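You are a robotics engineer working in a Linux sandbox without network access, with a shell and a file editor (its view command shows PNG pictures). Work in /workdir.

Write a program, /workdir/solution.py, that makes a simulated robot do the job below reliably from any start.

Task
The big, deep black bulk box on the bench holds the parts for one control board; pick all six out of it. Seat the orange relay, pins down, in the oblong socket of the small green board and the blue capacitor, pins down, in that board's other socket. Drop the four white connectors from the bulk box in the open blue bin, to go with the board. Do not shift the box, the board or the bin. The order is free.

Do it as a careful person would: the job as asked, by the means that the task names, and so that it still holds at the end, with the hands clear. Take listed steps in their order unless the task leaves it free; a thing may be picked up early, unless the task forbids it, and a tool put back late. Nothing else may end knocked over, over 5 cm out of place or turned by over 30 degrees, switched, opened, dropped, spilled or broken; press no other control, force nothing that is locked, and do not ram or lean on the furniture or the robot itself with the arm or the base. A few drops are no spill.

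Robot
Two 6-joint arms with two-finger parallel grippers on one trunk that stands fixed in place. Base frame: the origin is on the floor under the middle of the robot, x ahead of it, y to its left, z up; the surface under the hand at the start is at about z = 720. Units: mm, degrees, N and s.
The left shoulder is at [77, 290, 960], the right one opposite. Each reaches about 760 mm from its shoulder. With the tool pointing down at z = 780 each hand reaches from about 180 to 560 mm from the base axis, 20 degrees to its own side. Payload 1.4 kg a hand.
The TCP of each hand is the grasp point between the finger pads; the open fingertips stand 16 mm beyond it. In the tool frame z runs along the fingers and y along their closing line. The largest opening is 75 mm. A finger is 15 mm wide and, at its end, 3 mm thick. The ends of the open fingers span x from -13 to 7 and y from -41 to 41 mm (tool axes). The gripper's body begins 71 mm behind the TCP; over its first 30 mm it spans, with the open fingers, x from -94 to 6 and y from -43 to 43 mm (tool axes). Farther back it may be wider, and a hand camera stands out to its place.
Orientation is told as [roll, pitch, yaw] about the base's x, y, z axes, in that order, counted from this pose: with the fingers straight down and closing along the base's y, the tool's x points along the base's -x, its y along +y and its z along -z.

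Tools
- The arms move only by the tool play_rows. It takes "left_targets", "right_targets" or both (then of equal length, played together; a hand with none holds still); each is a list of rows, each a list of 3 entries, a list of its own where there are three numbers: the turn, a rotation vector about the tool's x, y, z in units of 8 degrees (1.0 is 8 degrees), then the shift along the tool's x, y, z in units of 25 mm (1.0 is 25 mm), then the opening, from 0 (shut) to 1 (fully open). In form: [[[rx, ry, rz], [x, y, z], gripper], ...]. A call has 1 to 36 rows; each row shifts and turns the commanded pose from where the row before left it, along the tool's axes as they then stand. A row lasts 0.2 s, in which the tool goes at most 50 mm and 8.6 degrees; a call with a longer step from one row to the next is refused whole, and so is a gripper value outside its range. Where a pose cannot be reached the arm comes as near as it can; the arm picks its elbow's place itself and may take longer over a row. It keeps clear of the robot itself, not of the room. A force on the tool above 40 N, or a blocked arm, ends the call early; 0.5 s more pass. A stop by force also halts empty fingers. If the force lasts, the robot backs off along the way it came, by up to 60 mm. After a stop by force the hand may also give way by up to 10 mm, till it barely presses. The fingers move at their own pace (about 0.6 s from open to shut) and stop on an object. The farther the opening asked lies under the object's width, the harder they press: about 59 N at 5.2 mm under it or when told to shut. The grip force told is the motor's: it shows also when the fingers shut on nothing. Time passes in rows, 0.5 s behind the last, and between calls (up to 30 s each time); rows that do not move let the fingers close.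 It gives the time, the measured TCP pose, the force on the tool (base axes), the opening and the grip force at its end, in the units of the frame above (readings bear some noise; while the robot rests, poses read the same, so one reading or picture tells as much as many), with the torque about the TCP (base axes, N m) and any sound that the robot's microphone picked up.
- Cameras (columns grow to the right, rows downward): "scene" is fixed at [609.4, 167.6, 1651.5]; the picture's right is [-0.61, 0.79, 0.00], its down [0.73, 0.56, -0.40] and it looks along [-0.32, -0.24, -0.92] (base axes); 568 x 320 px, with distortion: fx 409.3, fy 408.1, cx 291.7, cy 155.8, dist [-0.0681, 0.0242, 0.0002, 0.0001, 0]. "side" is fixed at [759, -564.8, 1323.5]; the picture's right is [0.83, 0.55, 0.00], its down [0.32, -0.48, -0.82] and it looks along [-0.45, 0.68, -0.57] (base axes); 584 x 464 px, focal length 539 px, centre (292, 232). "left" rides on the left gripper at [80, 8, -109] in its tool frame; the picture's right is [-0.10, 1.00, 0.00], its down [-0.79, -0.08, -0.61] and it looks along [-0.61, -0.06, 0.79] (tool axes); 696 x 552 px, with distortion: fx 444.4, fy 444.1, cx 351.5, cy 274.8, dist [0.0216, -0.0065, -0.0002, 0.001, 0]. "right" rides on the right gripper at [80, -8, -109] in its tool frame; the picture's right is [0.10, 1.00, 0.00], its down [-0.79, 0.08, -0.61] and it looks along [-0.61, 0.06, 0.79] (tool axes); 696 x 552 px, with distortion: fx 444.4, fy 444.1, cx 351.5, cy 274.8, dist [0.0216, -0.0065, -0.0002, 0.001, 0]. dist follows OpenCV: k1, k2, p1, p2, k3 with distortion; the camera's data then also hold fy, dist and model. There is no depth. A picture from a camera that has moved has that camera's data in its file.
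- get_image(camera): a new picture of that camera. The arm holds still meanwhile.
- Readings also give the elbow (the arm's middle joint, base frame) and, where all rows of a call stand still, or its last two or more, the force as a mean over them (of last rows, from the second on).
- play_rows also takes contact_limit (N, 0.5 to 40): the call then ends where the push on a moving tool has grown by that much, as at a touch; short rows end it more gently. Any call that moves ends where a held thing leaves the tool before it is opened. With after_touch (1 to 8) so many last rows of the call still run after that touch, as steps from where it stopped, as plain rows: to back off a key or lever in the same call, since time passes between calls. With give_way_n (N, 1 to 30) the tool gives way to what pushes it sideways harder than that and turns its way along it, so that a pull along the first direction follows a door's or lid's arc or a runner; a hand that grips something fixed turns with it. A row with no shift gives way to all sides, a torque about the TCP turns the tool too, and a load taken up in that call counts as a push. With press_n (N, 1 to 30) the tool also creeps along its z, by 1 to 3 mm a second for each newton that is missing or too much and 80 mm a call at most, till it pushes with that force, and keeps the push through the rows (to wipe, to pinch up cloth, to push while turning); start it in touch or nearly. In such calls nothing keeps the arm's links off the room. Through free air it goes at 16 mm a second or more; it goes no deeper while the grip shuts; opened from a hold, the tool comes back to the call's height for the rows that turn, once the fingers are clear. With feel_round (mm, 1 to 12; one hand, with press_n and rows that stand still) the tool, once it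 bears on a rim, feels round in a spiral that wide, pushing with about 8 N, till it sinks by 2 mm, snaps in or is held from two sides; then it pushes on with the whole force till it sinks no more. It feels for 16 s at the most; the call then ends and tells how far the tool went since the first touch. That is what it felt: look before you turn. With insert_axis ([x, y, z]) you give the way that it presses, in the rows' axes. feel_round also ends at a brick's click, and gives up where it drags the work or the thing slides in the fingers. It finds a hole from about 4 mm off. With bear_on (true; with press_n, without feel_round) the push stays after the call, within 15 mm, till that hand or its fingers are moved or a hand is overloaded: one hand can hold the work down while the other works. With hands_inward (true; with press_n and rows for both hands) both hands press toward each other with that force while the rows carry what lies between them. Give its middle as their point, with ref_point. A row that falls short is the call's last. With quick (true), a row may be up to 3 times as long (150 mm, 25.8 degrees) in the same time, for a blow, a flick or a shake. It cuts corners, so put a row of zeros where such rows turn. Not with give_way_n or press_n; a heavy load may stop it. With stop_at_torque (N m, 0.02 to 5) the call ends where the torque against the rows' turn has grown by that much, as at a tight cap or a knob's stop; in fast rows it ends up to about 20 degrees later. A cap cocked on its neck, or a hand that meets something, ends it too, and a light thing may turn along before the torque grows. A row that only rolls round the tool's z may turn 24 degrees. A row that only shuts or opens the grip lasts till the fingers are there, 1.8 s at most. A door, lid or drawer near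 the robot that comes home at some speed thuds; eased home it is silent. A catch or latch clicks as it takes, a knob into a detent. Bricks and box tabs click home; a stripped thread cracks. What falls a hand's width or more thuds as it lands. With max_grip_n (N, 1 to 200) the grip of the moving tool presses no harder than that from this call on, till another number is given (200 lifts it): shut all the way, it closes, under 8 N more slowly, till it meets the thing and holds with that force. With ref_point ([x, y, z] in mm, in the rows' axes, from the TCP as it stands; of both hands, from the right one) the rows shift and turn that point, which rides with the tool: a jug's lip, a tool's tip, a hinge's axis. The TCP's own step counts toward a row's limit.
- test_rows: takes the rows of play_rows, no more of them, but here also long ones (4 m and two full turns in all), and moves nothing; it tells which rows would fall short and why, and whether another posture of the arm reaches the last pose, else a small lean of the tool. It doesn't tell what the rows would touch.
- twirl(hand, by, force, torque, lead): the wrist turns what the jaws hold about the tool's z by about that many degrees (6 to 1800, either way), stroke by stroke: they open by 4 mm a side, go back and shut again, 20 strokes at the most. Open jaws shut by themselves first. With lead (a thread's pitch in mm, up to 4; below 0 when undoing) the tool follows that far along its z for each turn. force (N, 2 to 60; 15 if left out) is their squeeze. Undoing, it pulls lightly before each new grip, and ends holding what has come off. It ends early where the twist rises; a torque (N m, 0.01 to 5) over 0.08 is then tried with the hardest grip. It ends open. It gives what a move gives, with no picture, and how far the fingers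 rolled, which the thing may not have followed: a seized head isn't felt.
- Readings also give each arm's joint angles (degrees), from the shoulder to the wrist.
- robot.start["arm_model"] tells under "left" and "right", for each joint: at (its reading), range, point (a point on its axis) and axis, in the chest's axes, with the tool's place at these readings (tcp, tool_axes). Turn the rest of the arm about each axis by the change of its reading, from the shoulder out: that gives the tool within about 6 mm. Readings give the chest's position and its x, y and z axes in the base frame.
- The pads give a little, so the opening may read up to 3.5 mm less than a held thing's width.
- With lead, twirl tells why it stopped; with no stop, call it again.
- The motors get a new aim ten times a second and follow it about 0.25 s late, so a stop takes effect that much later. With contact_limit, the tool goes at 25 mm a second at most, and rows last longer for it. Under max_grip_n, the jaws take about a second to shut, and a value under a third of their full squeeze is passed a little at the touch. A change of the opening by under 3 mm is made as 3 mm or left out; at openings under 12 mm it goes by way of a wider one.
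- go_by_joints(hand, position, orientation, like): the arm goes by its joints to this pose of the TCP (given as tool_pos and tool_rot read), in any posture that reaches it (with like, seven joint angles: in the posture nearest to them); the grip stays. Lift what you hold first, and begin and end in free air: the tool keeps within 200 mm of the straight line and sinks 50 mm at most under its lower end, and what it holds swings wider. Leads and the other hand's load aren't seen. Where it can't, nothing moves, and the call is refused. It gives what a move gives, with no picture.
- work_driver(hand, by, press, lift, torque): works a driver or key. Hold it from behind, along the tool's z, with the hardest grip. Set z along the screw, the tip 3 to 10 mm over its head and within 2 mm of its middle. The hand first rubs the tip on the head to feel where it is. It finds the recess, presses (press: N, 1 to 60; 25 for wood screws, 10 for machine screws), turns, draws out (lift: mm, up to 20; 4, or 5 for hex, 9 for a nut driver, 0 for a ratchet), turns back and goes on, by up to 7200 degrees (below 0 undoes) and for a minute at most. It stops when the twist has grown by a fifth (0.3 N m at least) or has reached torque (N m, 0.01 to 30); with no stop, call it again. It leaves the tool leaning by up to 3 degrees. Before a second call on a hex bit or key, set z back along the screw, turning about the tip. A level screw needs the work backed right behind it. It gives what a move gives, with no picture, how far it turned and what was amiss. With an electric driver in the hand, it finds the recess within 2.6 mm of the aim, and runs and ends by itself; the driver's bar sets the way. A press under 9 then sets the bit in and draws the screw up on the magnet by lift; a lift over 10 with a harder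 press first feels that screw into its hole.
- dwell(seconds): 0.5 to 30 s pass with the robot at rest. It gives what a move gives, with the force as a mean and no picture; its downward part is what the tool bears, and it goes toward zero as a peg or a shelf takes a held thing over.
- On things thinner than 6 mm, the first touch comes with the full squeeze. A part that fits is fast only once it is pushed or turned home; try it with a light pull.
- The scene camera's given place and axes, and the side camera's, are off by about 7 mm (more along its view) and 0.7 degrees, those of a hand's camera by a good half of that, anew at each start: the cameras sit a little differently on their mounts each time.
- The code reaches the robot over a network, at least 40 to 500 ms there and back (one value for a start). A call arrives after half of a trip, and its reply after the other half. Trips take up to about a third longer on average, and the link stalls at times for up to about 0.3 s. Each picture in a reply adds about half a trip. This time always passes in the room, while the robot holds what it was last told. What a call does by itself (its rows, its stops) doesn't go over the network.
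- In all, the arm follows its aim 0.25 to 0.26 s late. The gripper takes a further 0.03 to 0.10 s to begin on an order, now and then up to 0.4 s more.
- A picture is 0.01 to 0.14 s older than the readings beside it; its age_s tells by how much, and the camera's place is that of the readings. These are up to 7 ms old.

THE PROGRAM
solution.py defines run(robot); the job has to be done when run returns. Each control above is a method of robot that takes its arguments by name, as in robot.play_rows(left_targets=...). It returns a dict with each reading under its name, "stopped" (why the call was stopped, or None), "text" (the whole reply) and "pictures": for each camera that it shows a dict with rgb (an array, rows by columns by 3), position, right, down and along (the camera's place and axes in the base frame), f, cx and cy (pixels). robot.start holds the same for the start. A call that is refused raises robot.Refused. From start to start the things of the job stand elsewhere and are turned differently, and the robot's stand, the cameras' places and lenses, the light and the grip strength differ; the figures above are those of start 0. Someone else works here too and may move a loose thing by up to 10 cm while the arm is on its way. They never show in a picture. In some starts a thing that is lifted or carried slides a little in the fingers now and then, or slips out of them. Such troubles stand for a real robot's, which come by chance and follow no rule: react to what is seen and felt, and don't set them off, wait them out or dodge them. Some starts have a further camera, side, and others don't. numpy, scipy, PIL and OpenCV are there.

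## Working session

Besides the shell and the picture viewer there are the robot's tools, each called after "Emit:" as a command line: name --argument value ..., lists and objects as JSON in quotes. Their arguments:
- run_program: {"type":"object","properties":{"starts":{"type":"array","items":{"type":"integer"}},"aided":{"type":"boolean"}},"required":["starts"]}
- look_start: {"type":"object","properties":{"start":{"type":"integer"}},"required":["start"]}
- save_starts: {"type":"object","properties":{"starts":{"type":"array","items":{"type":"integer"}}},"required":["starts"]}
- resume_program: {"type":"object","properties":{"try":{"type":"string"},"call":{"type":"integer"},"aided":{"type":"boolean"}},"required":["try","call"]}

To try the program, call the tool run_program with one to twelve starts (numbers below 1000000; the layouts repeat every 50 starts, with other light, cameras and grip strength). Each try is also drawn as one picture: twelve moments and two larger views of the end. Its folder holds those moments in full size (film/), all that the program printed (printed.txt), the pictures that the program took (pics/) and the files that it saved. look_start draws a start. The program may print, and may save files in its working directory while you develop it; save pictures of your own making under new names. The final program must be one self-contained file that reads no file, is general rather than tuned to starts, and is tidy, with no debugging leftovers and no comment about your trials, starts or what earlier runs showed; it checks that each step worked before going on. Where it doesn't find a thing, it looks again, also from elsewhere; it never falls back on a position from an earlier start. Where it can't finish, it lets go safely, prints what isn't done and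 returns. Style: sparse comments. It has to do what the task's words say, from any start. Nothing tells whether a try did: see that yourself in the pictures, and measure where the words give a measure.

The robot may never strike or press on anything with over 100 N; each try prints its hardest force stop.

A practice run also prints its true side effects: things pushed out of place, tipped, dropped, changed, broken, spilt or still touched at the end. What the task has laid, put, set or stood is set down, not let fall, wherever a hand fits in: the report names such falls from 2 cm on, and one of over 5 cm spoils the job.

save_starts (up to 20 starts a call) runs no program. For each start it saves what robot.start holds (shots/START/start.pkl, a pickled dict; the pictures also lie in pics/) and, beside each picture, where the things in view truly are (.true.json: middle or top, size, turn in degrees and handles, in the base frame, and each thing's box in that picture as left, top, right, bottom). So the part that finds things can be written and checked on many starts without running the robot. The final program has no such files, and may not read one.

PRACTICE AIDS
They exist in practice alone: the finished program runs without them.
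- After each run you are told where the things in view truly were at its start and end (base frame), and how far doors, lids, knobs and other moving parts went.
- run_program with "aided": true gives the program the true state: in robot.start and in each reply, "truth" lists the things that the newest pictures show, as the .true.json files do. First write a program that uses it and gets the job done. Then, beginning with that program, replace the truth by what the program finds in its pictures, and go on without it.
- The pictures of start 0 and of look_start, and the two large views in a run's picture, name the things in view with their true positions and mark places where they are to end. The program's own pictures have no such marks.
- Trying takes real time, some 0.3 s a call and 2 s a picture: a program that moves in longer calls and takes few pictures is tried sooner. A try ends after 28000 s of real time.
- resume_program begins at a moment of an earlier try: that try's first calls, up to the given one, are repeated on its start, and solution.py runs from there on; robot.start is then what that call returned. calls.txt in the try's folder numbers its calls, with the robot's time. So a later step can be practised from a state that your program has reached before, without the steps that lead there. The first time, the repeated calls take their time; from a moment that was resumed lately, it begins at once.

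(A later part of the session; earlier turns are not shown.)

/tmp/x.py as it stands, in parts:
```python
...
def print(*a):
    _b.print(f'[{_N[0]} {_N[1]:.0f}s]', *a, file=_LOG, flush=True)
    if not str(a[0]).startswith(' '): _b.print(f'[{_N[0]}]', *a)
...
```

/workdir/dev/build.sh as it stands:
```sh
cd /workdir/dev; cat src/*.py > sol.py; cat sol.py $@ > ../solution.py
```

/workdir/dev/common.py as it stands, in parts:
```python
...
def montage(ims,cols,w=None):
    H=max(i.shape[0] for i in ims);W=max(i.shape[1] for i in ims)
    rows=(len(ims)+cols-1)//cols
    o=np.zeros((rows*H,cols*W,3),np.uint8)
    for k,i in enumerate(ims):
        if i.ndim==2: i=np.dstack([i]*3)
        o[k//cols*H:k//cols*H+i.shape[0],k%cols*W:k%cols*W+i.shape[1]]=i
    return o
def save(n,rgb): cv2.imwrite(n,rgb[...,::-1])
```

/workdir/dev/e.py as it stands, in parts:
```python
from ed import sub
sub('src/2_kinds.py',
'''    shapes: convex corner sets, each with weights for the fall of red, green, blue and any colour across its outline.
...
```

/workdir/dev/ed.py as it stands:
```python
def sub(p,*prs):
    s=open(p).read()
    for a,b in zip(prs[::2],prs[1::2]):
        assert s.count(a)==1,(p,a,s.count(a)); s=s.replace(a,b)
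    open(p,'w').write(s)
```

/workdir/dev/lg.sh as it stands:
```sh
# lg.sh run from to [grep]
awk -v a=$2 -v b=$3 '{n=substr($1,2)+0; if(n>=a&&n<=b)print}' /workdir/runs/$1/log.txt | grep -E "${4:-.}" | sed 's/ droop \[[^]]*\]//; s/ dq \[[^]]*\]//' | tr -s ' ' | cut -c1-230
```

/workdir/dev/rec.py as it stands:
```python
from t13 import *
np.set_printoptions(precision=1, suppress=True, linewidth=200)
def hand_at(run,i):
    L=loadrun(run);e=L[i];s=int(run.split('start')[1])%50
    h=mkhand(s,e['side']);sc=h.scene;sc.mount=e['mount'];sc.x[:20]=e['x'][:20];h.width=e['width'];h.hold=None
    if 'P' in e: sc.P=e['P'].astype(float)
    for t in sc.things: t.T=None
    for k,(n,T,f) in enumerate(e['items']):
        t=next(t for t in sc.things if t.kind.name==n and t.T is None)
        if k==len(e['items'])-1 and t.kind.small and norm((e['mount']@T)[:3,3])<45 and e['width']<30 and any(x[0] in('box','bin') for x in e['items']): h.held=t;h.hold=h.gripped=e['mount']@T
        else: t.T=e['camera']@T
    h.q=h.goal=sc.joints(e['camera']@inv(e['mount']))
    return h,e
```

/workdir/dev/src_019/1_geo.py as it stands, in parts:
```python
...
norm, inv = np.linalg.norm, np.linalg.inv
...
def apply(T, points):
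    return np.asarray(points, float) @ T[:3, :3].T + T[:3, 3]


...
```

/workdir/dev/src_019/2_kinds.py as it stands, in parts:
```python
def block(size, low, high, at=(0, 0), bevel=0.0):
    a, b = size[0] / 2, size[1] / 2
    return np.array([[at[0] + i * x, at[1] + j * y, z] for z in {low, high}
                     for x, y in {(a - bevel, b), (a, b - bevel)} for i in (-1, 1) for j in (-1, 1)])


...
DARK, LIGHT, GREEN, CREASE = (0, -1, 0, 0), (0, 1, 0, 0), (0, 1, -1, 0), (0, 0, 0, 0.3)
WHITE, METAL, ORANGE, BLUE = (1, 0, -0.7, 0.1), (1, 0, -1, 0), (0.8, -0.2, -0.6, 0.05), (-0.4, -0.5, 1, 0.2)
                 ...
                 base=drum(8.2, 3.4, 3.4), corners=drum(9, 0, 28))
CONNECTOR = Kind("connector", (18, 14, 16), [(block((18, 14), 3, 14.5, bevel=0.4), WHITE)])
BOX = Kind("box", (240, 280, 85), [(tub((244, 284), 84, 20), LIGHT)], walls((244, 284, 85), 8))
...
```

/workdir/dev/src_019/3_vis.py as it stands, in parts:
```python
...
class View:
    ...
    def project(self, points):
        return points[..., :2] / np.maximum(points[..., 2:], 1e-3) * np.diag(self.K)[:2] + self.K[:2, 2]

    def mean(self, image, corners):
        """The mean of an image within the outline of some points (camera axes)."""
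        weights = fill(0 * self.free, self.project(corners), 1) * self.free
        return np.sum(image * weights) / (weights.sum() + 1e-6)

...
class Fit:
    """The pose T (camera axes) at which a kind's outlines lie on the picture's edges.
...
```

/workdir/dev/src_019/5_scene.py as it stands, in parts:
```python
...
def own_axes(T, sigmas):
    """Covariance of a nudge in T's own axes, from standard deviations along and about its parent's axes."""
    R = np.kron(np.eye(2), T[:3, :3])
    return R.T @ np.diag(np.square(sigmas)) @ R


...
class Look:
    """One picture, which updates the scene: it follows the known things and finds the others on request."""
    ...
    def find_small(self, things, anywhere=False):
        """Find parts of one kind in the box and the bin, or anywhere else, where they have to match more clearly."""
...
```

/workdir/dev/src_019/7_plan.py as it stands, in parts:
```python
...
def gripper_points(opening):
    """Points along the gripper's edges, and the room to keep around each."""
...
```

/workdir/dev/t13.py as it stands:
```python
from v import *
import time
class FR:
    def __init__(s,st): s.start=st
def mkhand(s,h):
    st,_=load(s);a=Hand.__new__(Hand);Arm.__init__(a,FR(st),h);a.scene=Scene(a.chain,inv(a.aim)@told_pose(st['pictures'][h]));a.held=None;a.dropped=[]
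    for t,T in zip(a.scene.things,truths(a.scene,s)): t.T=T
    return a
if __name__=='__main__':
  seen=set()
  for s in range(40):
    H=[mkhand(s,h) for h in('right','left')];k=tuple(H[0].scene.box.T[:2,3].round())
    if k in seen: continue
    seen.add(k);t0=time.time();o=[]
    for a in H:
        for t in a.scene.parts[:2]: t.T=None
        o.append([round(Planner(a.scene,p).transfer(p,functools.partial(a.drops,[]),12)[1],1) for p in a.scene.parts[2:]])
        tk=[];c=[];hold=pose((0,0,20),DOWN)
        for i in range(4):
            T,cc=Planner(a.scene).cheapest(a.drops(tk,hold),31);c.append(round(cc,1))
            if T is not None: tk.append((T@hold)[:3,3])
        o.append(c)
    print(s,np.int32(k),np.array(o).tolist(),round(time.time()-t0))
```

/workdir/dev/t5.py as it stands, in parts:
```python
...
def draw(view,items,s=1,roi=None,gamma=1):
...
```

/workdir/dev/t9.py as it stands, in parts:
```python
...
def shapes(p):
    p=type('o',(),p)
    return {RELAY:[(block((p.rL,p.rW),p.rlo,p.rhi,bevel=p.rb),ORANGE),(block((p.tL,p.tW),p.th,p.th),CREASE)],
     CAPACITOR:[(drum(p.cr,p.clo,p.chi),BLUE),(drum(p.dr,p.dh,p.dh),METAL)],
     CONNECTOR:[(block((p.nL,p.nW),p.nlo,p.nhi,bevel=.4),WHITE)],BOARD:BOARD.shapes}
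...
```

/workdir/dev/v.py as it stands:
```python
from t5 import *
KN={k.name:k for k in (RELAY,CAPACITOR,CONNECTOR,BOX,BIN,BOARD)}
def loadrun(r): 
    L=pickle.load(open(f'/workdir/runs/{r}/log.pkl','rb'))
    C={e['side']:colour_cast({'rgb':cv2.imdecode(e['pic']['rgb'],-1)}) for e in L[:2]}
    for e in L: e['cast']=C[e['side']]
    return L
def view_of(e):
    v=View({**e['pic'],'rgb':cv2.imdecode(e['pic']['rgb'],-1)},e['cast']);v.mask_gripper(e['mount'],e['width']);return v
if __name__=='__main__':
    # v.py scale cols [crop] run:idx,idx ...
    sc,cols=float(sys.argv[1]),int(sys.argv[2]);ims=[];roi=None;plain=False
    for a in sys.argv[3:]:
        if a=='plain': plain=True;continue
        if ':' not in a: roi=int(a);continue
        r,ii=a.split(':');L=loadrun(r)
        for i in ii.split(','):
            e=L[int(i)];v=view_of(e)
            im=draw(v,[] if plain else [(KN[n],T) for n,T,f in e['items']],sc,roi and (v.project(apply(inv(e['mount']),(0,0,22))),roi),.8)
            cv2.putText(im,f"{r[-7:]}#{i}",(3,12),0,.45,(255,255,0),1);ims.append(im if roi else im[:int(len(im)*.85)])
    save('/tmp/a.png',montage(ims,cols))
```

View /tmp/a.png

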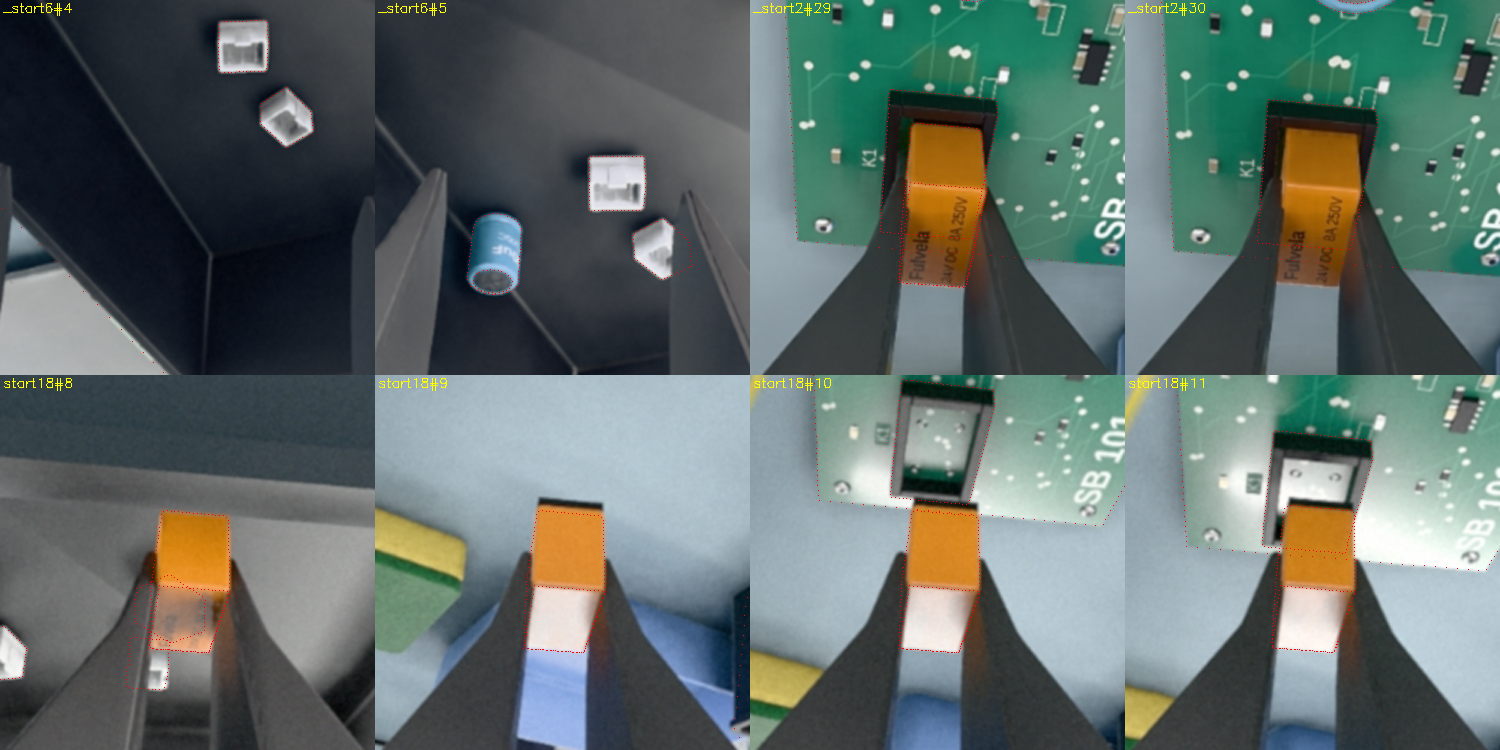

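```bash
cd /workdir/dev; bash lg.sh 019_start18 40 148 'misf|SLID|cost' | cut -c1-100 | awk '{printf "%s %s %s %s %s %s %s| ", $1,$3,$4,$5,$6,$7,$9} END{print ""}'; bash lg.sh 019_start18 100 128 'look' | cut -c1-190;  python3 v.py 2.6 4 72 019_start18:8,9,12,24,38,49,51,52
```

```text
[42 misfit [-0.6 0.8 6.7 -0.2 0.2]| [44 misfit [-0.8 0.1 8.3 0.1 -0.2]| [46 misfit [ 1.8 0.2 6.0 -0.7| [48 misfit [ 2.4 0.4 5.9 -1.1| [50 misfit [ 2.8 -0.2 38.7 -0.0| [52 misfit [-2.6 0.9 15.8 -0.0 0.1]| [55 misfit [-0.5 0.0 6.5 0.0 -0.1]| [57 SLID 0.315266410438759 0.8823069387240048 [ 0.0 -0.0| [57 misfit [ 3.0 -0.1 6.1 -0.9| [59 misfit [ 3.5 -0.4 37.0 -0.5| [61 misfit [-2.4 1.2 15.4 0.3 0.0]| [65 misfit [-0.4 -1.2 8.2 -0.0 0.0]| [67 misfit [-0.3 -0.2 9.1 0.1 -0.1]| [69 misfit [ 1.9 -0.3 6.2 -0.3| [71 misfit [ 2.2 -0.2 6.2 -1.2| [73 misfit [ 2.5 -0.2 39.7 -0.4| [75 misfit [-2.0 1.3 15.1 0.2 0.3]| [80 misfit [-0.2 -1.7 7.2 -0.1 -0.1]| [82 misfit [-1.5 0.5 8.3 0.1 0.2]| [84 misfit [ 0.3 0.2 7.8 0.1| [86 misfit [ 2.7 -0.1 6.3 -0.6| [88 misfit [ 4.2 -1.6 38.9 -0.3| [90 misfit [-3.4 -1.1 14.9 -0.1 -0.0]| [93 misfit [-0.4 0.3 7.2 0.1 -0.2]| [95 misfit [-1.6 0.6 1.7 -0.0 -0.4]| [97 misfit [ 1.0 1.0 0.8 -0.4| [100 right capacitor cost 5.0  | [120 SLID 0.7382502820756023 0.966478671936809 [ 0.2 2.0| [122 misfit [ 2.8 0.5 34.3 -0.3| [124 misfit [ 1.4 0.2 18.2 -0.4| [126 misfit [ 0.3 0.6 8.1 0.0| [133 misfit [-1.2 -0.1 7.9 0.2 0.1]| [135 misfit [-0.9 0.8 8.1 0.1 0.2]| [137 misfit [-1.0 -0.3 7.8 0.1 0.0]| [139 misfit [-0.3 0.0 8.1 0.1 -0.0]| [141 misfit [-0.2 -0.2 2.0 0.1 -0.1]| [143 misfit [ 0.3 -0.1 -2.2 -0.1| 
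[100 150s] look#43 r [ 420.6 -167.6 784.1] boa:79/41/7 rel:93/75/7
[103 160s] look#44 r [ 463.7 104.2 857.0] cap:99/100/1 con:93/100/6 con:99/91/1 con:95/100/0 box:69/42/3 con*:10/100/0 con*:5/69/0
[105 163s] look#45 r [ 461.8 99.9 804.0] cap:99/100/9 con:95/100/4 con:89/57/1 con:91/100/0 box:100/24/3 con*:35/89/0 con*:0/60/0 con*:0/97/0 con*:7/60/0
[107 165s] look#46 r [ 466.3 103.3 782.0] cap:98/100/2 con:92/100/0 con:92/78/0 con:90/95/0 con*:2/58/0 con*:5/63/0 con*:0/100/0 con*:1/68/0
[109 168s] look#47 r [ 467.6 103.7 757.7] cap:92/100/4 con:79/100/1 con:86/77/0 con:95/27/1 con*:8/55/2 con*:5/64/0 con*:1/42/0 con*:6/41/0
[111 171s] look#48 r [ 468.1 105.8 778.4] cap:97/100/9 con:90/100/2 con:89/73/0 con:88/88/1 con*:1/42/0 con*:6/69/0 con*:0/100/0 con*:1/58/0
[114 176s] look#49 r [ 464.3 105.0 759.1] cap:91/100/5 con:77/100/0 con:89/86/0 con:88/32/1 con*:0/48/0 con*:6/41/0 con*:11/54/0 con*:6/61/0
[117 181s] look#50 r [ 464.9 105.1 773.8] con:92/100/2 con:92/100/0 hold 11/73 w17.1 [-4.5 -0.0 23.4] d[ 0.0 0.0 0.0 0.0 0.0 -0.0]
[120 192s] look#51 r [ 366.8 -193.7 858.9] boa:94/76/17 rel:99/24/2 hold 97/70 w16.7 [-3.8 0.7 25.5] d[ 0.9 1.4 2.1 -2.8 0.9 -0.5]
[122 194s] look#52 r [ 369.2 -196.1 801.1] boa:93/74/12 rel:96/22/4 hold 100/69 w16.7 [-3.8 0.7 25.4] d[ 0.0 0.1 -0.1 -0.2 -0.0 -0.0]
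[124 197s] look#53 r [ 370.7 -195.2 785.1] boa:91/72/4 hold 99/70 w16.7 [-3.8 0.7 25.5] d[-0.0 -0.0 0.1 0.2 0.1 0.0]
[126 199s] look#54 r [ 371.6 -195.6 774.8] boa:91/71/2 hold 98/70 w16.7 [-3.8 0.7 25.4] d[ 0.0 -0.0 -0.1 0.1 -0.0 0.0]
```

View /tmp/a.png

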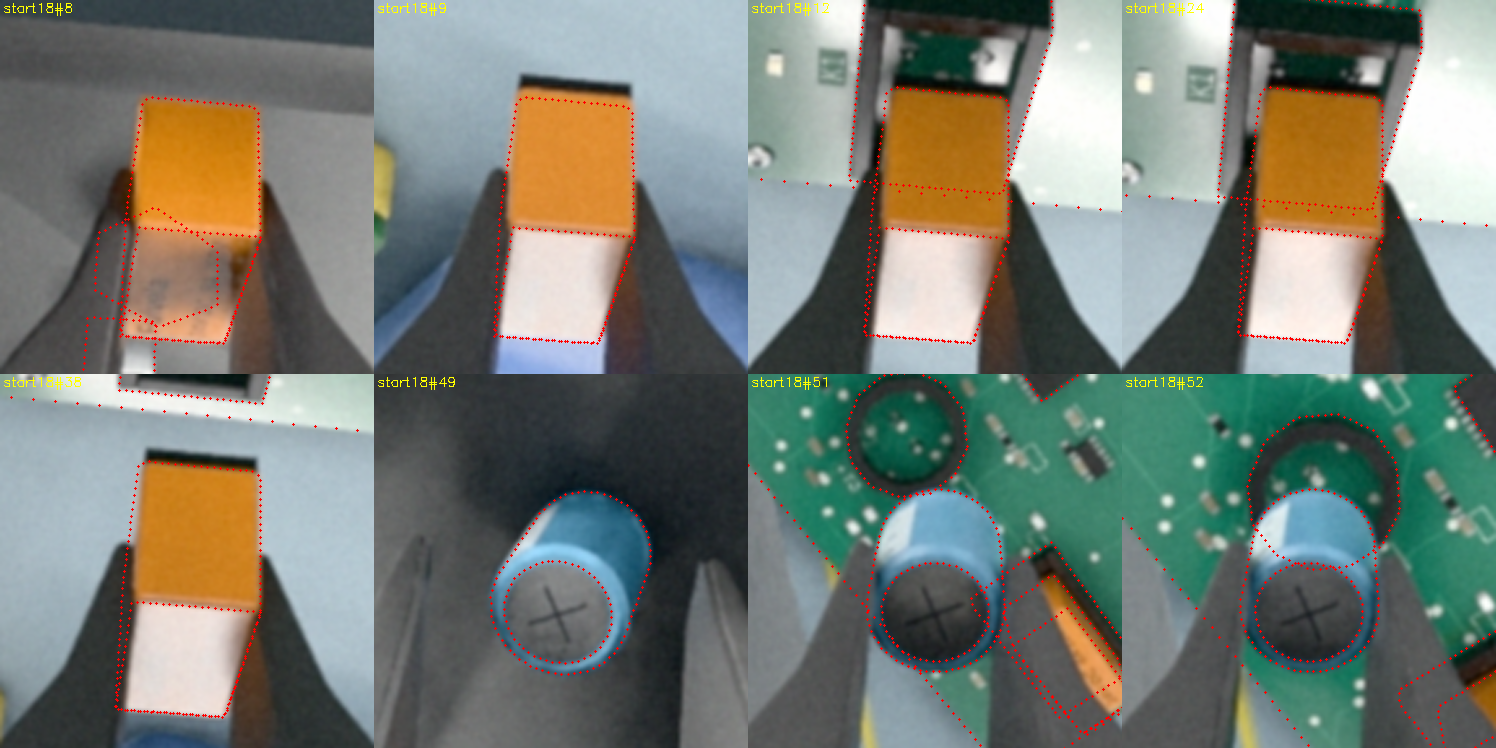

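```bash
cd /workdir/dev; cat > mf.sh <<'E'
bash lg.sh $1 $2 $3 'misf|SLID|cost|Setb' | sed 's/\[ /[/; s/ misfit//; s/^\[\([0-9]*\) [0-9]*s\]/\1/' | awk '{printf "%s%s %s %s| ", $1,$2,$3,$4} END{print ""}'
E
bash mf.sh 019_start3 8 144; echo; bash mf.sh 019_start21 8 79; echo;  bash mf.sh 019_start14 8 114; echo; bash mf.sh 019_start13 8 73; echo; bash lg.sh 019_start16 177 228 'look|Setb|cost|move' | sed 's/ con\*:[^ ]*//g' | cut -c1-150
```

```text
8right relay cost| 25[0.5 0.9 34.2| 27[1.1 0.8 17.7| 30[1.4 -0.7 7.9| 32[-1.3 -1.1 8.2| 36[0.7 -0.5 8.4| 38[1.3 -2.9 5.4| 40[0.7 -2.2 37.3| 42[-1.2 1.2 16.7| 45[1.2 -1.4 7.0| 47[-0.7 -0.5 8.9| 49[1.6 -0.3 4.9| 51[2.0 -0.9 5.4| 53[1.1 -1.2 37.3| 55[-0.9 -0.0 16.4| 58[-0.4 -0.6 6.3| 60[1.3 -2.0 5.3| 62[-0.1 -1.6 36.7| 64[-1.1 1.3 15.9| 67[-0.2 -0.6 6.8| 69[0.9 -1.8 5.2| 71[1.2 -3.0 5.6| 73[3.5 -1.8 37.4| 75[-1.3 2.0 15.9| 82[-0.6 -1.3 7.4| 85[-0.2 -0.6 8.5| 87[2.3 -0.6 4.8| 89[-0.0 -3.1 36.8| 91[-1.0 0.4 15.9| 94[-0.7 -1.0 8.0| 96[-0.3 -0.7 7.7| 98[1.0 0.0 0.9| 101right capacitor cost| 119[-0.7 -0.8 33.1| 121[-1.0 -1.5 17.1| 123[0.7 -0.3 7.8| 127[0.7 0.9 7.7| 130[0.4 0.7 8.1| 134[0.3 1.0 8.1| 136[0.3 0.7 7.1| 138[0.6 1.3 1.5| 144right connector cost| 

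8right relay cost| 25[0.5 -2.5 33.3| 27[-0.0 0.1 20.9| 31[1.5 -1.8 7.8| 33[0.1 -0.2 7.3| 35[1.1 -0.2 2.4| 37[1.6 -0.7 -0.2| 40right capacitor cost| 57[-0.8 -3.1 33.1| 59[-1.4 -0.0 18.3| 62[0.4 0.5 7.8| 65[0.6 1.5 8.2| 69[0.7 0.2 8.2| 71[-0.0 0.3 1.0| 79right connector cost| 

8right capacitor cost| 12Setback: the capacitor| 14right capacitor cost| 32[-0.1 3.4 33.9| 34[0.7 1.6 17.3| 38[0.5 -0.3 8.9| 40[0.3 -1.0 5.0| 42[0.3 -1.0 4.9| 44[0.4 -2.9 39.2| 46[2.3 1.0 15.4| 50[-0.7 1.1 7.4| 53[0.9 -0.8 8.7| 55[0.9 -0.6 8.5| 57[0.6 -0.2 7.6| 59[0.7 0.2 5.0| 61[0.8 0.1 4.9| 63[-1.3 -2.0 38.2| 65[-0.6 1.7 16.3| 67[-0.2 0.7 6.0| 71[0.3 0.5 7.7| 73[1.0 0.6 2.6| 75[0.2 0.3 -1.5| 78right relay cost| 96[-0.5 1.8 32.7| 98[-0.9 -0.3 18.0| 101[-0.3 -1.2 7.5| 104[0.5 -0.5 7.9| 106[0.3 -0.7 1.9| 108[0.6 -0.7 -0.8| 114right connector cost| 

8right capacitor cost| 26[0.8 2.1 34.1| 28[1.1 -0.3 16.7| 30[0.9 0.5 7.2| 32[0.3 0.2 8.2| 34[0.4 1.3 0.9| 37right relay cost| 59[-1.7 -2.3 33.1| 61[-1.7 -0.8 17.5| 63[-0.8 -0.7 7.7| 65[0.0 -0.3 7.1| 67[-0.0 -0.1 0.2| 73right connector cost| 

[177 384s] right connector cost 14.1
[177 384s] look#71 r [ 330.4 6.2 935.8] boa:91/22/7 rel:99/67/3 con:67/92/3 box:99/76/2 bin:100/22/3
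[178 390s] move r 12 err [ 1.7 0.6 3.4] F [-0.6, -1.9, 0.7]
[179 390s] look#72 r [ 451.7 144.8 862.8] con:99/100/17
[180 393s] move r 7 err [-1.8 -3.4 -5.9] F [-2.2, -5.0, 2.1]
[181 393s] look#73 r [ 449.6 144.2 798.8] con:99/100/7
[182 396s] move r 6 err [ 0.8 -2.3 -2.7] F [0.6, 0.2, 1.6]
[183 396s] look#74 r [ 450.9 145.6 769.1] con:98/100/1
[184 400s] move r 7 err [ 1.4 -1.2 0.4] F [1.1, 0.7, 2.3]
[185 402s] move r 7 err [-0.6 -2.3 -1.7] F [-3.8, -4.7, 1.9]
[186 402s] look#75 r [ 450.2 145.8 747.6] con:69/100/6
[187 405s] move r 3 err [ 1.3 0.5 2.1] F [-1.6, -2.3, 2.3]
[188 408s] move r 6 err [ 1.1 -0.2 -2.3] F [3.2, 1.8, -2.4]
[189 408s] look#76 r [ 451.7 148.2 762.2] hold 16/56 w13.2 [ 1.1 0.0 19.1] d[ 0.0 0.0 0.0 -0.0 -0.0 0.0]
[190 412s] move r 10 err [ 0.9 1.1 2.5] F [4.5, 4.5, -0.2]
[192 421s] move r 24 err [ 0.2 -1.7 -5.3] F [8.1, 3.7, 1.3]
[193 421s] look#77 r [607.5 -41.8 856.2] con:87/100/9 con:60/100/0 bin:98/52/5 hold 18/56 w13.2 [ 1.1 0.0 19.1] d[ 0.0 0.0 0.0 -0.0 -0.0 0.0]
[194 425s] move r 12 err [ 1.2 -1.4 2.6] F [0.8, 0.9, 1.4]
[195 425s] look#78 r [611.5 -42.5 799.2] con:83/63/12 con:65/47/14 box:1/61/0 box*:11/68/0 bin:95/40/3 hold 22/56 w13.2 [ 1.1 0.0 19.1] d[ 0.0 0.0 0.0
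[196 428s] move r 7 err [-0.8 2.3 0.6] F [1.8, -0.1, 0.1]
[197 428s] look#79 r [607.4 -38.0 769.2] con:89/32/8 hold 16/56 w13.2 [ 1.1 0.0 19.1] d[ 0.0 0.0 0.0 -0.0 -0.0 0.0]
[198 431s] move r 3 err [-2.4 1.7 -3.2] F [-5.7, -2.8, 1.0]
[199 434s] move r 7 err [ 0.6 3.3 -0.6] F [2.9, 0.6, -2.5]
[200 434s] look#80 r [608.7 -37.5 798.2] con:92/38/1 con:56/100/3 bin:93/42/2
[201 437s] move r 8 err [ 1.3 2.9 8.0] F [-6.4, -2.4, -1.0]
[202 443s] move r 16 err [-1.5 -2.6 -4.8] F [3.6, 3.7, 1.6]
[203 443s] look#81 r [ 299.1 -11.4 1016.9] rel:100/21/3 con:84/62/4 con:89/100/2 con:73/100/2 bin:74/66/2 box*:92/85/6 box*:51/80/0 box*:92/85/6
[204 447s] move r 11 err [ 5.7 1.2 2.2] F [-1.1, -0.5, -0.6]
[205 447s] look#82 r [504.1 -80.4 920.1] con:80/100/7 con:82/100/1 con:77/100/1 box:73/22/33 bin:94/78/4
[206 452s] move r 9 err [-5.5 -6.3 -1.8] F [-6.8, -8.1, -4.1]
[207 452s] look#83 r [ 350.5 48.0 929.9] box:99/72/6 bin:100/22/3
[208 455s] move r 6 err [ 4.7 5.4 2.5] F [-1.6, 0.1, 1.1]
[209 455s] look#84 r [ 326.6 18.0 879.0] box:99/36/3
[210 459s] move r 7 err [-1.4 -2.7 -6.7] F [0.6, -2.4, -2.2]
[211 459s] look#85 r [ 271.5 136.3 915.4] box:91/30/7
[212 463s] move r 11 err [-3.8 -5.4 -5.0] F [0.9, 1.7, -1.6]
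[213 463s] look#86 r [428.4 -45.4 926.7] rel:98/74/1 con:77/84/0 con:75/100/1 con:86/56/1 box:79/42/28 bin:94/69/4
[214 467s] move r 9 err [ 3.7 2.4 1.3] F [3.0, 3.7, 1.6]
[215 467s] look#87 r [ 413.2 122.0 885.1]
[216 472s] move r 13 err [-1.6 0.3 3.7] F [2.8, 2.5, 1.5]
[217 472s] right connector cost 7.3
[217 472s] look#88 r [ 240.9 -108.9 945.2] boa:87/75/7 rel:99/77/9 cap:99/76/1 box:78/28/46
[218 478s] move r 17 err [ 2.2 2.0 0.3] F [-5.6, -6.3, -0.1]
[219 478s] Setback: the connector is not where it was
[220 478s] look#89 r [ 368.6 50.0 863.1] con:25/100/2 con:88/65/9 box:100/36/8
[220 478s] right connector cost 7.1 up 0.0
[220 478s] look#90 r [ 368.7 50.2 863.0] con:77/100/1 con:85/70/1 box:100/36/5
[221 483s] move r 8 err [ 0.7 -2.5 -4.6] F [5.9, 7.8, -0.2]
[222 483s] look#91 r [ 366.2 45.7 857.0] con:57/100/10 box:100/54/4
[223 486s] move r 7 err [ 0.8 -0.7 0.9] F [-0.3, -1.4, 1.3]
[224 486s] look#92 r [ 367.9 48.6 802.7] con:54/100/7 box:100/26/4
[225 490s] move r 6 err [-0.2 -1.8 0.5] F [-1.0, -0.4, 1.2]
[226 490s] Setback: the connector is not where it was
[226 490s] look#93 r [ 366.8 49.3 771.1] con:44/100/3
[227 494s] move r 10 err [ 1.4 -0.6 -0.7] F [0.9, 1.0, -1.6]
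[228 494s] right connector cost 9.1
[228 494s] look#94 r [ 367.9 50.9 862.2] con:83/100/4 box:100/53/3
```

```bash
cd /workdir/dev; cat > trk.py <<'E'
# track of a thing's estimate over the looks
from rec import *
for a in sys.argv[2:]:
    L=loadrun(a);last={};o=[]
    for i,e in enumerate(L):
        for n,T,f in e['items']:
            if n==sys.argv[1] and f:
                p=(e['camera']@T)[:2,3]
                if e['side'] not in last or norm(p-last[e['side']])>1.5: last[e['side']]=p;o.append(f"{e['side'][0]}#{i}c{e['call']}({p[0]:.0f},{p[1]:.0f})")
    print(a,' '.join(o))
E
python3 trk.py box 019_start16; python3 trk.py board 019_start21 019_start13; bash lg.sh 019_start21 33 44 'look|move' | cut -c1-130;  bash lg.sh 019_start21 69 80 'look|move' | cut -c1-130; python3 v.py .55 4 019_start16:71,73,75,83,85,88,89,92
```

```text
019_start16 l#1c4(443,118) r#2c6(423,128) r#3c8(421,124) r#4c10(420,120) l#48c118(446,111) l#49c120(440,114) l#56c137(441,127) r#60c148(419,120) l#62c153(440,129) r#81c203(428,128) r#83c207(424,125) r#84c209(423,123) r#85c211(425,124) r#86c213(425,127) r#89c220(424,125) r#91c222(423,123) r#95c230(422,122)
019_start21 r#0c2(456,-232) r#9c23(456,-230) r#14c35(458,-230) r#15c37(461,-229)
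019_start13 r#0c2(359,-162) r#9c24(356,-165) r#14c34(357,-163)
[33 72s] look#13 r [ 491.6 -227.1 761.3] boa:85/48/3 hold 98/40 w14.0 [-0.9 -0.1 17.9] d[-0.1 -0.0 0.1 0.0 -0.1 0.0]
[34 75s] move r 6 err [ 2.6 1.0 1.2] F [-3.1, -0.9, 1.4]
[35 75s] look#14 r [ 493.2 -226.7 755.8] boa:85/47/18 hold 98/40 w14.0 [-0.9 -0.1 17.8] d[ 0.0 -0.0 -0.1 -0.0 0.0 -0.0]
[36 78s] move r 5 err [ 3.4 1.2 2.5] F [-6.6, -1.9, 0.9]
[37 78s] look#15 r [ 495.7 -226.3 753.3] boa:82/47/41 boa*:83/47/0 hold 97/40 w14.0 [-1.3 -0.1 18.3] d[-0.5 0.1 0.5 0.1 -0.3 0.1]
[38 81s] move r 3 err [ 4.5 1.1 2.4] F [-5.4, -1.1, 0.6]
[39 83s] move r 7 err [ 1.1 0.0 1.1] F [1.2, 0.0, -2.4]
[40 83s] look#16 r [ 492.3 -226.5 782.0] boa:83/54/3 rel:99/90/1
[41 87s] move r 9 err [ 0.2 0.1 1.3] F [0.1, -0.4, -2.3]
[42 93s] move r 16 err [-0.2 -0.8 -2.2] F [1.0, 0.6, -0.5]
[43 93s] look#17 r [ 465.2 48.5 854.0] cap:96/100/12 con:93/100/4 con:97/100/4 con:99/32/1 con:74/48/3 box:80/30/2 con*:5/37/0 con
[44 97s] move r 7 err [-0.2 -1.1 -0.3] F [0.1, 1.6, 0.1]
[69 144s] look#27 r [ 444.2 -251.6 768.4] boa:87/67/0 rel:96/78/1 hold 94/65 w16.4 [-4.1 -0.1 20.4] d[ 0.0 0.0 -0.1 -0.0 -0.1 -0.0
[70 147s] move r 6 err [-0.7 0.0 -0.2] F [0.2, -0.5, 2.0]
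[71 147s] look#28 r [ 443.7 -251.2 761.5] boa:86/67/1 rel:97/79/2 hold 93/66 w16.4 [-4.2 -0.1 20.6] d[-0.1 -0.0 0.2 -0.0 0.1 0.0]
[72 149s] move r 3 err [-0.4 0.0 -0.4] F [-0.7, -0.6, 1.3]
[73 152s] move r 7 err [ 2.2 0.4 2.3] F [0.7, -0.7, -2.3]
[74 152s] look#29 r [ 446.0 -250.6 793.7] boa:82/78/1 rel:96/78/0 cap:95/78/4
[75 156s] move r 8 err [-0.6 0.6 1.5] F [3.7, 0.6, -1.9]
[76 160s] move r 17 err [-1.6 -2.5 0.0] F [4.3, 1.5, -0.7]
[77 160s] look#30 r [ 240.7 -112.6 942.9] boa:90/58/10 con:90/100/8 con:87/100/1 con:89/100/3 con:84/100/2 box:85/29/55
[78 165s] move r 14 err [ 3.6 2.1 1.3] F [-7.0, -2.6, -1.1]
[79 165s] look#31 r [525.8 -88.8 908.9] con:63/33/3 bin*:52/57/2 bin*:85/78/7 bin*:85/78/7
[80 172s] move r 16 err [-4.8 -1.9 -4.0] F [-1.0, -1.4, 0.5]
```

View /tmp/a.png

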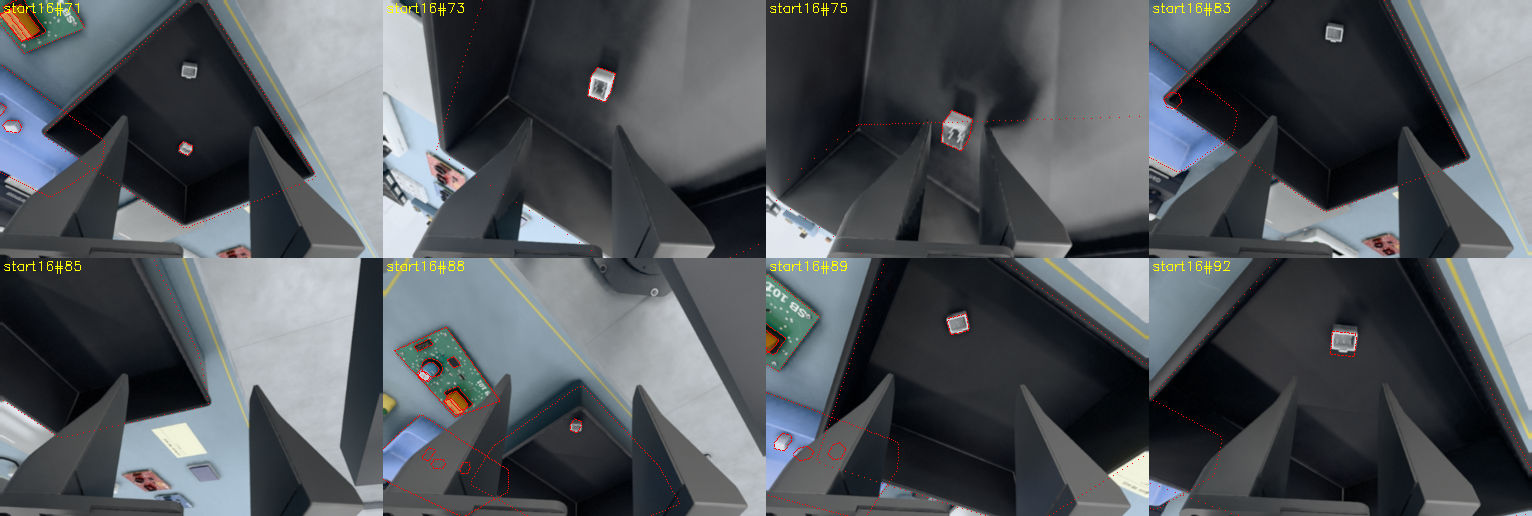

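```bash
cd /workdir/dev; grep -E 'look#(71|83|89|90|91|92|93|94) ' ../runs/019_start16/log.txt | cut -c1-200; grep -B0 -A1 'right connector no plan' ../runs/019_start8/log.txt ../runs/019_start18/log.txt -h | grep look | sed 's/\[ *[0-9. -]*\] \([a-z][a-z][a-z]\*\?:\)/\1/' | cut -c1-170; cat > cz.py <<'E'
# zoom on connector candidates: run:i ...
from rec import *
ims=[];Q=[]
old=Look.fit
def f(s,t,reach=0):
    o=old(s,t,reach);Q.append((o,t.T));return o
Look.fit=f
for a in sys.argv[1:]:
  r,ii=a.split(':')
  for i in map(int,ii.split(',')):
    h,e=hand_at(r,i);v=view_of(e);C=[t for t in h.scene.parts if t.kind is CONNECTOR]
    for t in C:t.T=None
    lk=Look(h.scene,v,h.q,0);Q.clear();lk.find_small(C)
    for o,T in Q:
        P=apply(o.T,CONNECTOR.middle);rad=int(20*444/P[2])
        if o.quality<.35: continue
        im=cv2.resize(draw(v,[(CONNECTOR,o.T)],95/rad,(v.project(P),rad),.8),(190,190))
        cv2.putText(im,f"{r[-2:]}#{i} {o.quality*100:.0f}/{o.seen*100:.0f} u{T[2,2]:.0f} d{P[2]:.0f}",(2,11),0,.4,(255,255,0),1);ims.append(im)
save('/tmp/a.png',montage(ims[:32],8))
E
python3 cz.py 019_start16:71,83,88,89,92,93,94
```

```text
[177 384s]    look#71 r [ 330.4    6.2  935.8] boa:91/22/7 rel:99/67/3 con:67/92/3 box:99/76/2 bin:100/22/3 con*:94/100/0 con*:58/100/0
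[207 452s]    look#83 r [ 350.5   48.0  929.9] box:99/72/6 bin:100/22/3 con*:68/100/0 con*:41/71/0 con*:30/100/1 con*:28/100/0 con*:28/100/0
[220 478s]    look#89 r [ 368.6   50.0  863.1] con:25/100/2 con*:24/100/2 con:88/65/9 box:100/36/8 con*:77/100/1 con*:71/32/0
[220 478s]    look#90 r [ 368.7   50.2  863.0] con:77/100/1 con:85/70/1 box:100/36/5
[222 483s]    look#91 r [ 366.2   45.7  857.0] con:57/100/10 box:100/54/4
[224 486s]    look#92 r [ 367.9   48.6  802.7] con:54/100/7 box:100/26/4 con*:88/37/0
[226 490s]    look#93 r [ 366.8   49.3  771.1] con:44/100/3 con*:41/100/0 con*:83/100/1 con*:11/77/0
[228 494s]    look#94 r [ 367.9   50.9  862.2] con:83/100/4 box:100/53/3
[126 222s]    look#51 r con*:75/100/5
[158 290s]    look#63 r box:77/66/38 con*:98/100/1 con*:67/100/0 con*:25/65/0
[187 346s]    look#74 r box:79/71/32 con*:98/100/1 con*:62/100/0 con*:20/61/0
[216 400s]    look#85 r box:76/70/35 con*:98/100/0 con*:69/100/0 con*:40/50/0 con*:30/53/0 con*:21/65/0 con*:35/51/3
[244 452s]    look#96 r box:75/74/35 con*:99/100/1 con*:68/100/0 con*:32/60/0 con*:28/61/0
[288 530s]    look#113 r box:78/72/34 con*:99/100/0 con*:68/100/0 con*:35/60/0 con*:21/61/0
[316 582s]    look#124 r box:77/75/33 con*:99/100/0 con*:64/100/0 con*:38/60/0 con*:15/68/1 con*:73/39/0
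[149 236s]    look#62 r bin*:72/47/0 bin*:98/70/7 bin*:98/70/7
[185 308s]    look#76 r box:85/55/34 bin:100/24/3 con*:98/100/1 con*:98/100/1 con*:81/100/1 con*:58/100/0 con*:45/55/0 con*:18/71/0
[258 444s]    look#105 r bin:99/46/7 con*:73/72/1 con*:88/100/3
[288 507s]    look#116 r box:81/57/22 bin:100/26/3 con*:98/100/1 con*:63/100/0 con*:19/57/0
[317 562s]    look#127 r box:80/59/16 bin:100/27/3 con*:98/100/0 con*:60/100/0 con*:25/57/0 con*:22/100/0
[410 724s]    look#165 r con:85/97/1 box:79/46/45 bin:92/68/4 con*:78/67/0 con*:65/100/0 con*:27/83/0 con*:21/44/0
[434 773s]    look#176 r con:86/100/0 box:78/46/42 bin:93/68/4 con*:77/65/0 con*:65/100/0 con*:18/83/0 con*:56/69/0 con*:25/44/0 con*:33/64/0
[514 925s]    look#214 r boa:93/91/5 rel:98/77/1 cap:98/77/0
```

View /tmp/a.png

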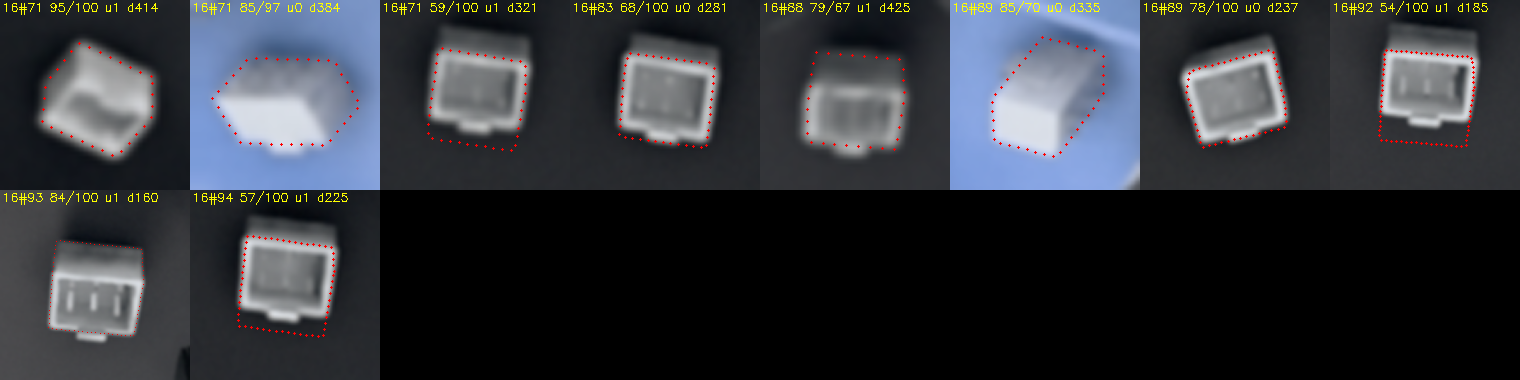

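```bash
cd /workdir/dev; cat > cb.py <<'E'
from rec import *
from multiprocessing import Pool
k=CONNECTOR
M=[('019_start16',i) for i in (71,83,88,89,92,94)]+[('019_start8',i) for i in (63,74,85,124)]+[('019_start18',i) for i in (76,116,127,165)]
S=[];U=[]
for r,i in M:
    h,e=hand_at(r,i);S.append((h,view_of(e)))
for s in (2,3,5,13,16,21,8):
  for e in loadrun(f'019_start{s}')[:90:4]:
    its=[T for n,T,f in e['items'] if n=='connector' and f and norm((e['mount']@T)[:3,3])>45]
    if its:
      v=view_of(e)
      U+=[(v,T,own_axes(e['camera']@T,[3,3,2,1,1,5]),(e['camera']@T)[0,3]>520) for T in its]
print(len(U));b0=k.shapes[0]
Q=[];old=Look.fit
def f(s,t,reach=0):
    o=old(s,t,reach);Q.append((o,t.T));return o
Look.fit=f
import copy
def go(a):
    nm,sh=a;k.shapes=sh;o=[]
    for h,v in S:
        sc=copy.copy(h.scene);sc.things=[copy.copy(t) for t in sc.things];sc.board,*sc.parts,sc.box,sc.bin=sc.things;sc.x=sc.x.copy();sc.P=sc.P.copy()
        C=[t for t in sc.parts if t.kind is k]
        for t in C:t.T=None
        lk=Look(sc,v,h.q,0);Q.clear();lk.find_small(C)
        f,T=min([q for q in Q if q[0].quality>.4] or Q,key=lambda q:q[1][0,3]+q[1][1,3]);o.append(f"{f.quality*100:.0f}{'u' if T[2,2]>.9 else 'L'}")
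    F=[(Fit(v,k,T,sp,(6,4,3,2,2)),b) for v,T,sp,b in U]
    return f"{nm} {' '.join(o)} | "+' '.join(f"{np.mean(q):.3f} {np.percentile(q,10):.2f}" for q in ([f.quality for f,b in F if b==bb] for bb in (0,1)))
V=[('now',[b0])]+[(f'{lo},{hi},{w},{t}',[(block((w,w-4),lo,hi,bevel=.4),WHITE),(block((w,w-4),hi,hi),tint)]) for lo,hi,w in ((3,14.5,18),(3,16,18),(3,15.3,18.4),(3.8,16,18.4)) for t,tint in (('C',CREASE),('W',WHITE))]
for o in Pool(2).imap(go,V):print(o)
E
OMP_NUM_THREADS=1 python3 cb.py
```

```text
171
now 59u 68L 79u 78L 54u 57u 69L 63L 70u 64L 58u 64u 60u 78u | 0.943 0.85 0.844 0.74
3,14.5,18,C 84u 81u 74u 81u 85u 86u 63u 67u 71u 63u 71u 70u 70u 78u | 0.917 0.83 0.824 0.71
3,14.5,18,W 80u 78u 66u 75u 85u 85u 71u 73u 76u 71u 80u 74u 76u 78u | 0.853 0.78 0.808 0.69
3,16,18,C 85u 84u 80u 82u 65u 77u 65u 65u 69u 64u 65u 67u 66u 76u | 0.859 0.74 0.765 0.66
3,16,18,W 79u 78u 83L 73u 73u 79u 66u 68u 73u 68u 75u 68u 69u 78u | 0.797 0.69 0.745 0.68
3,15.3,18.4,C 88u 87u 80u 82u 68u 80u 66u 66u 68u 63u 66u 68u 69u 74u | 0.906 0.80 0.800 0.69
3,15.3,18.4,W 87u 86u 85L 81u 74u 83u 73u 73u 76u 72u 77u 74u 76u 78u | 0.841 0.77 0.785 0.67
3.8,16,18.4,C 88u 87u 81u 82u 69u 80u 65u 66u 68u 64u 66u 68u 69u 73u | 0.907 0.81 0.801 0.69
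3.8,16,18.4,W 87u 87u 85L 81u 74u 83u 73u 73u 76u 72u 78u 75u 77u 78u | 0.843 0.77 0.788 0.67
```

```bash
cd /workdir/dev; python3 - <<'E'
from ed import sub
sub('src/2_kinds.py','''[(block((18, 14), 3, 14.5, bevel=0.4), WHITE)])''','''[(block((18, 14), 3, 14.5, bevel=0.4), WHITE),
                                             (block((18.4, 14.4), 14.8, 14.8), CREASE)])''')
E
bash build.sh dbg.py; python3 cz.py 019_start8:63,74,124 019_start18:76,116,165,214 019_start16:92,5,6
```

```text
(no output)
```

View /tmp/a.png

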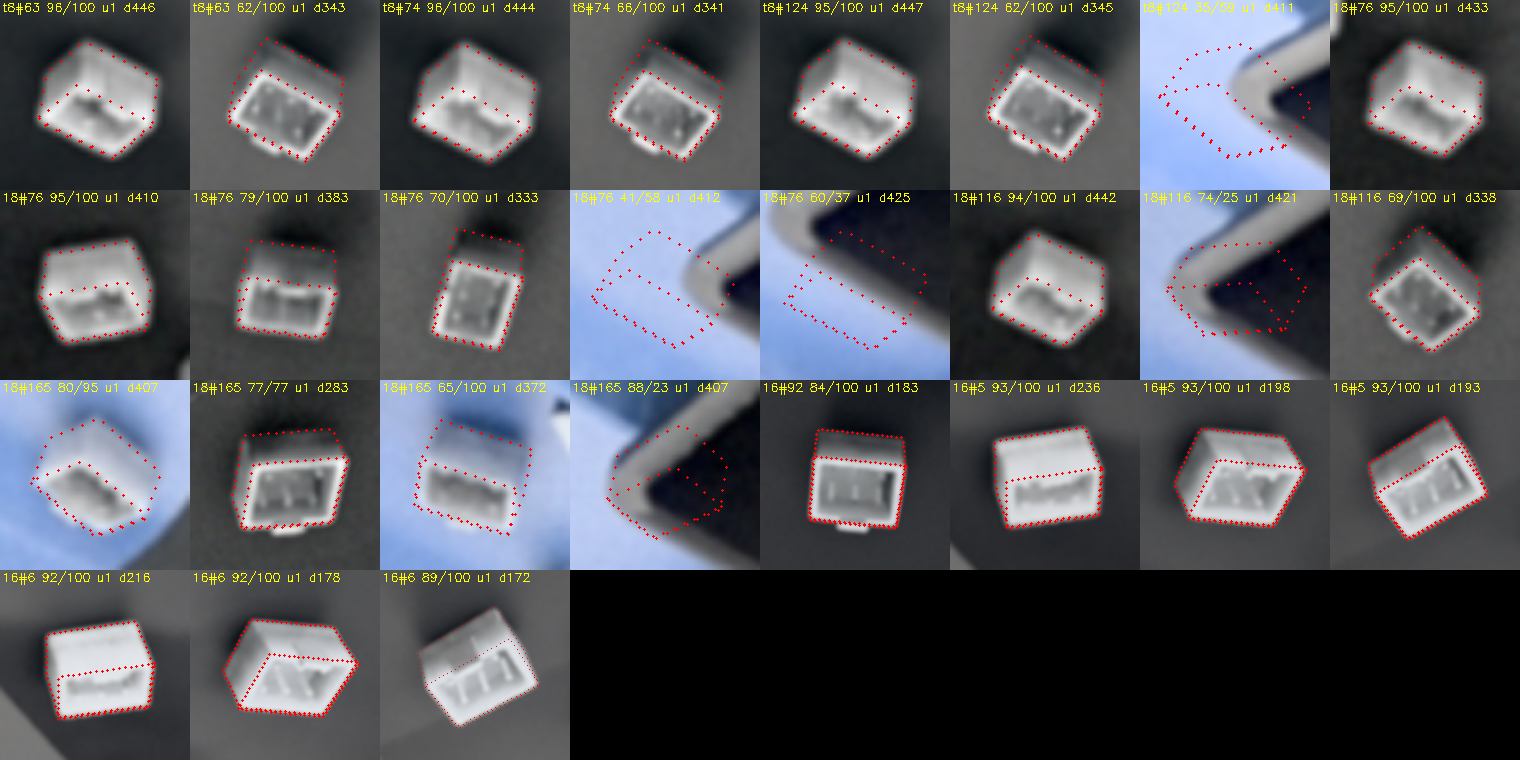

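```bash
cd /workdir/dev; cat > rm.py <<'E'
# least room between gripper and box walls, per look
from rec import *
for a in sys.argv[2:]:
    L=loadrun(a);o=[]
    for i,e in enumerate(L):
        B=[e['camera']@T for n,T,f in e['items'] if n=='box']
        if not B: continue
        tool=e['camera']@inv(e['mount']);P,m=gripper_points(round(e['width']));W=apply(inv(B[0])@tool,P)
        d=np.min([norm((abs(W-c)-h).clip(0),axis=1) for c,h in BOX.solids],axis=0);j=d.argmin()
        if d[j]<float(sys.argv[1]): o.append(f"{e['side'][0]}#{i}c{e['call']} {d[j]:.0f}mm at {P[j].round().astype(int).tolist()} lean{np.degrees(np.arccos(-tool[2,2])):.0f}".replace(', ',','))
    print(a,' | '.join(o))
E
python3 rm.py 14 019_start16; python3 rm.py 8 019_start{18,8,3,6,14,21,2,5,13}; cat ../runs/019_start16/calls.txt | sed -n '184,188p' | cut -c1-200; ls ../runs/019_start16 ../runs/019_start16/film; ls ../runs/019_start16/pics | head -12
```

```text
019_start16 r#42c101 14mm at [41,15,-114] lean34 | r#75c186 11mm at [116,28,-122] lean28
019_start18 r#153c381 7mm at [-94,45,-71] lean34 | r#155c386 7mm at [-94,52,-86] lean32 | r#156c389 5mm at [-94,-56,-122] lean31
019_start8 
019_start3 r#70c176 8mm at [116,28,-122] lean26
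019_start6 r#23c53 5mm at [6,-20,16] lean24 | r#24c56 7mm at [6,-11,16] lean24
019_start14 
019_start21 
019_start2 
019_start5 
019_start13 
184 399.7 s play_rows
185 402.3 s play_rows
186 402.6 s get_image
187 405.2 s play_rows
188 407.7 s play_rows
../runs/019_start16:
calls.txt
film
film.png
log.pkl
log.txt
pics
printed.txt
solution.py

../runs/019_start16/film:
00_0s.png
01_36s.png
02_62s.png
03_89s.png
04_115s.png
05_147s.png
06_193s.png
07_241s.png
08_301s.png
09_375s.png
10_467s.png
11_553s.png
000_left.json
000_left.png
000_right.json
000_right.png
000_scene.json
000_scene.png
000_side.json
000_side.png
002_right.json
002_right.png
005_left.json
005_left.png
```

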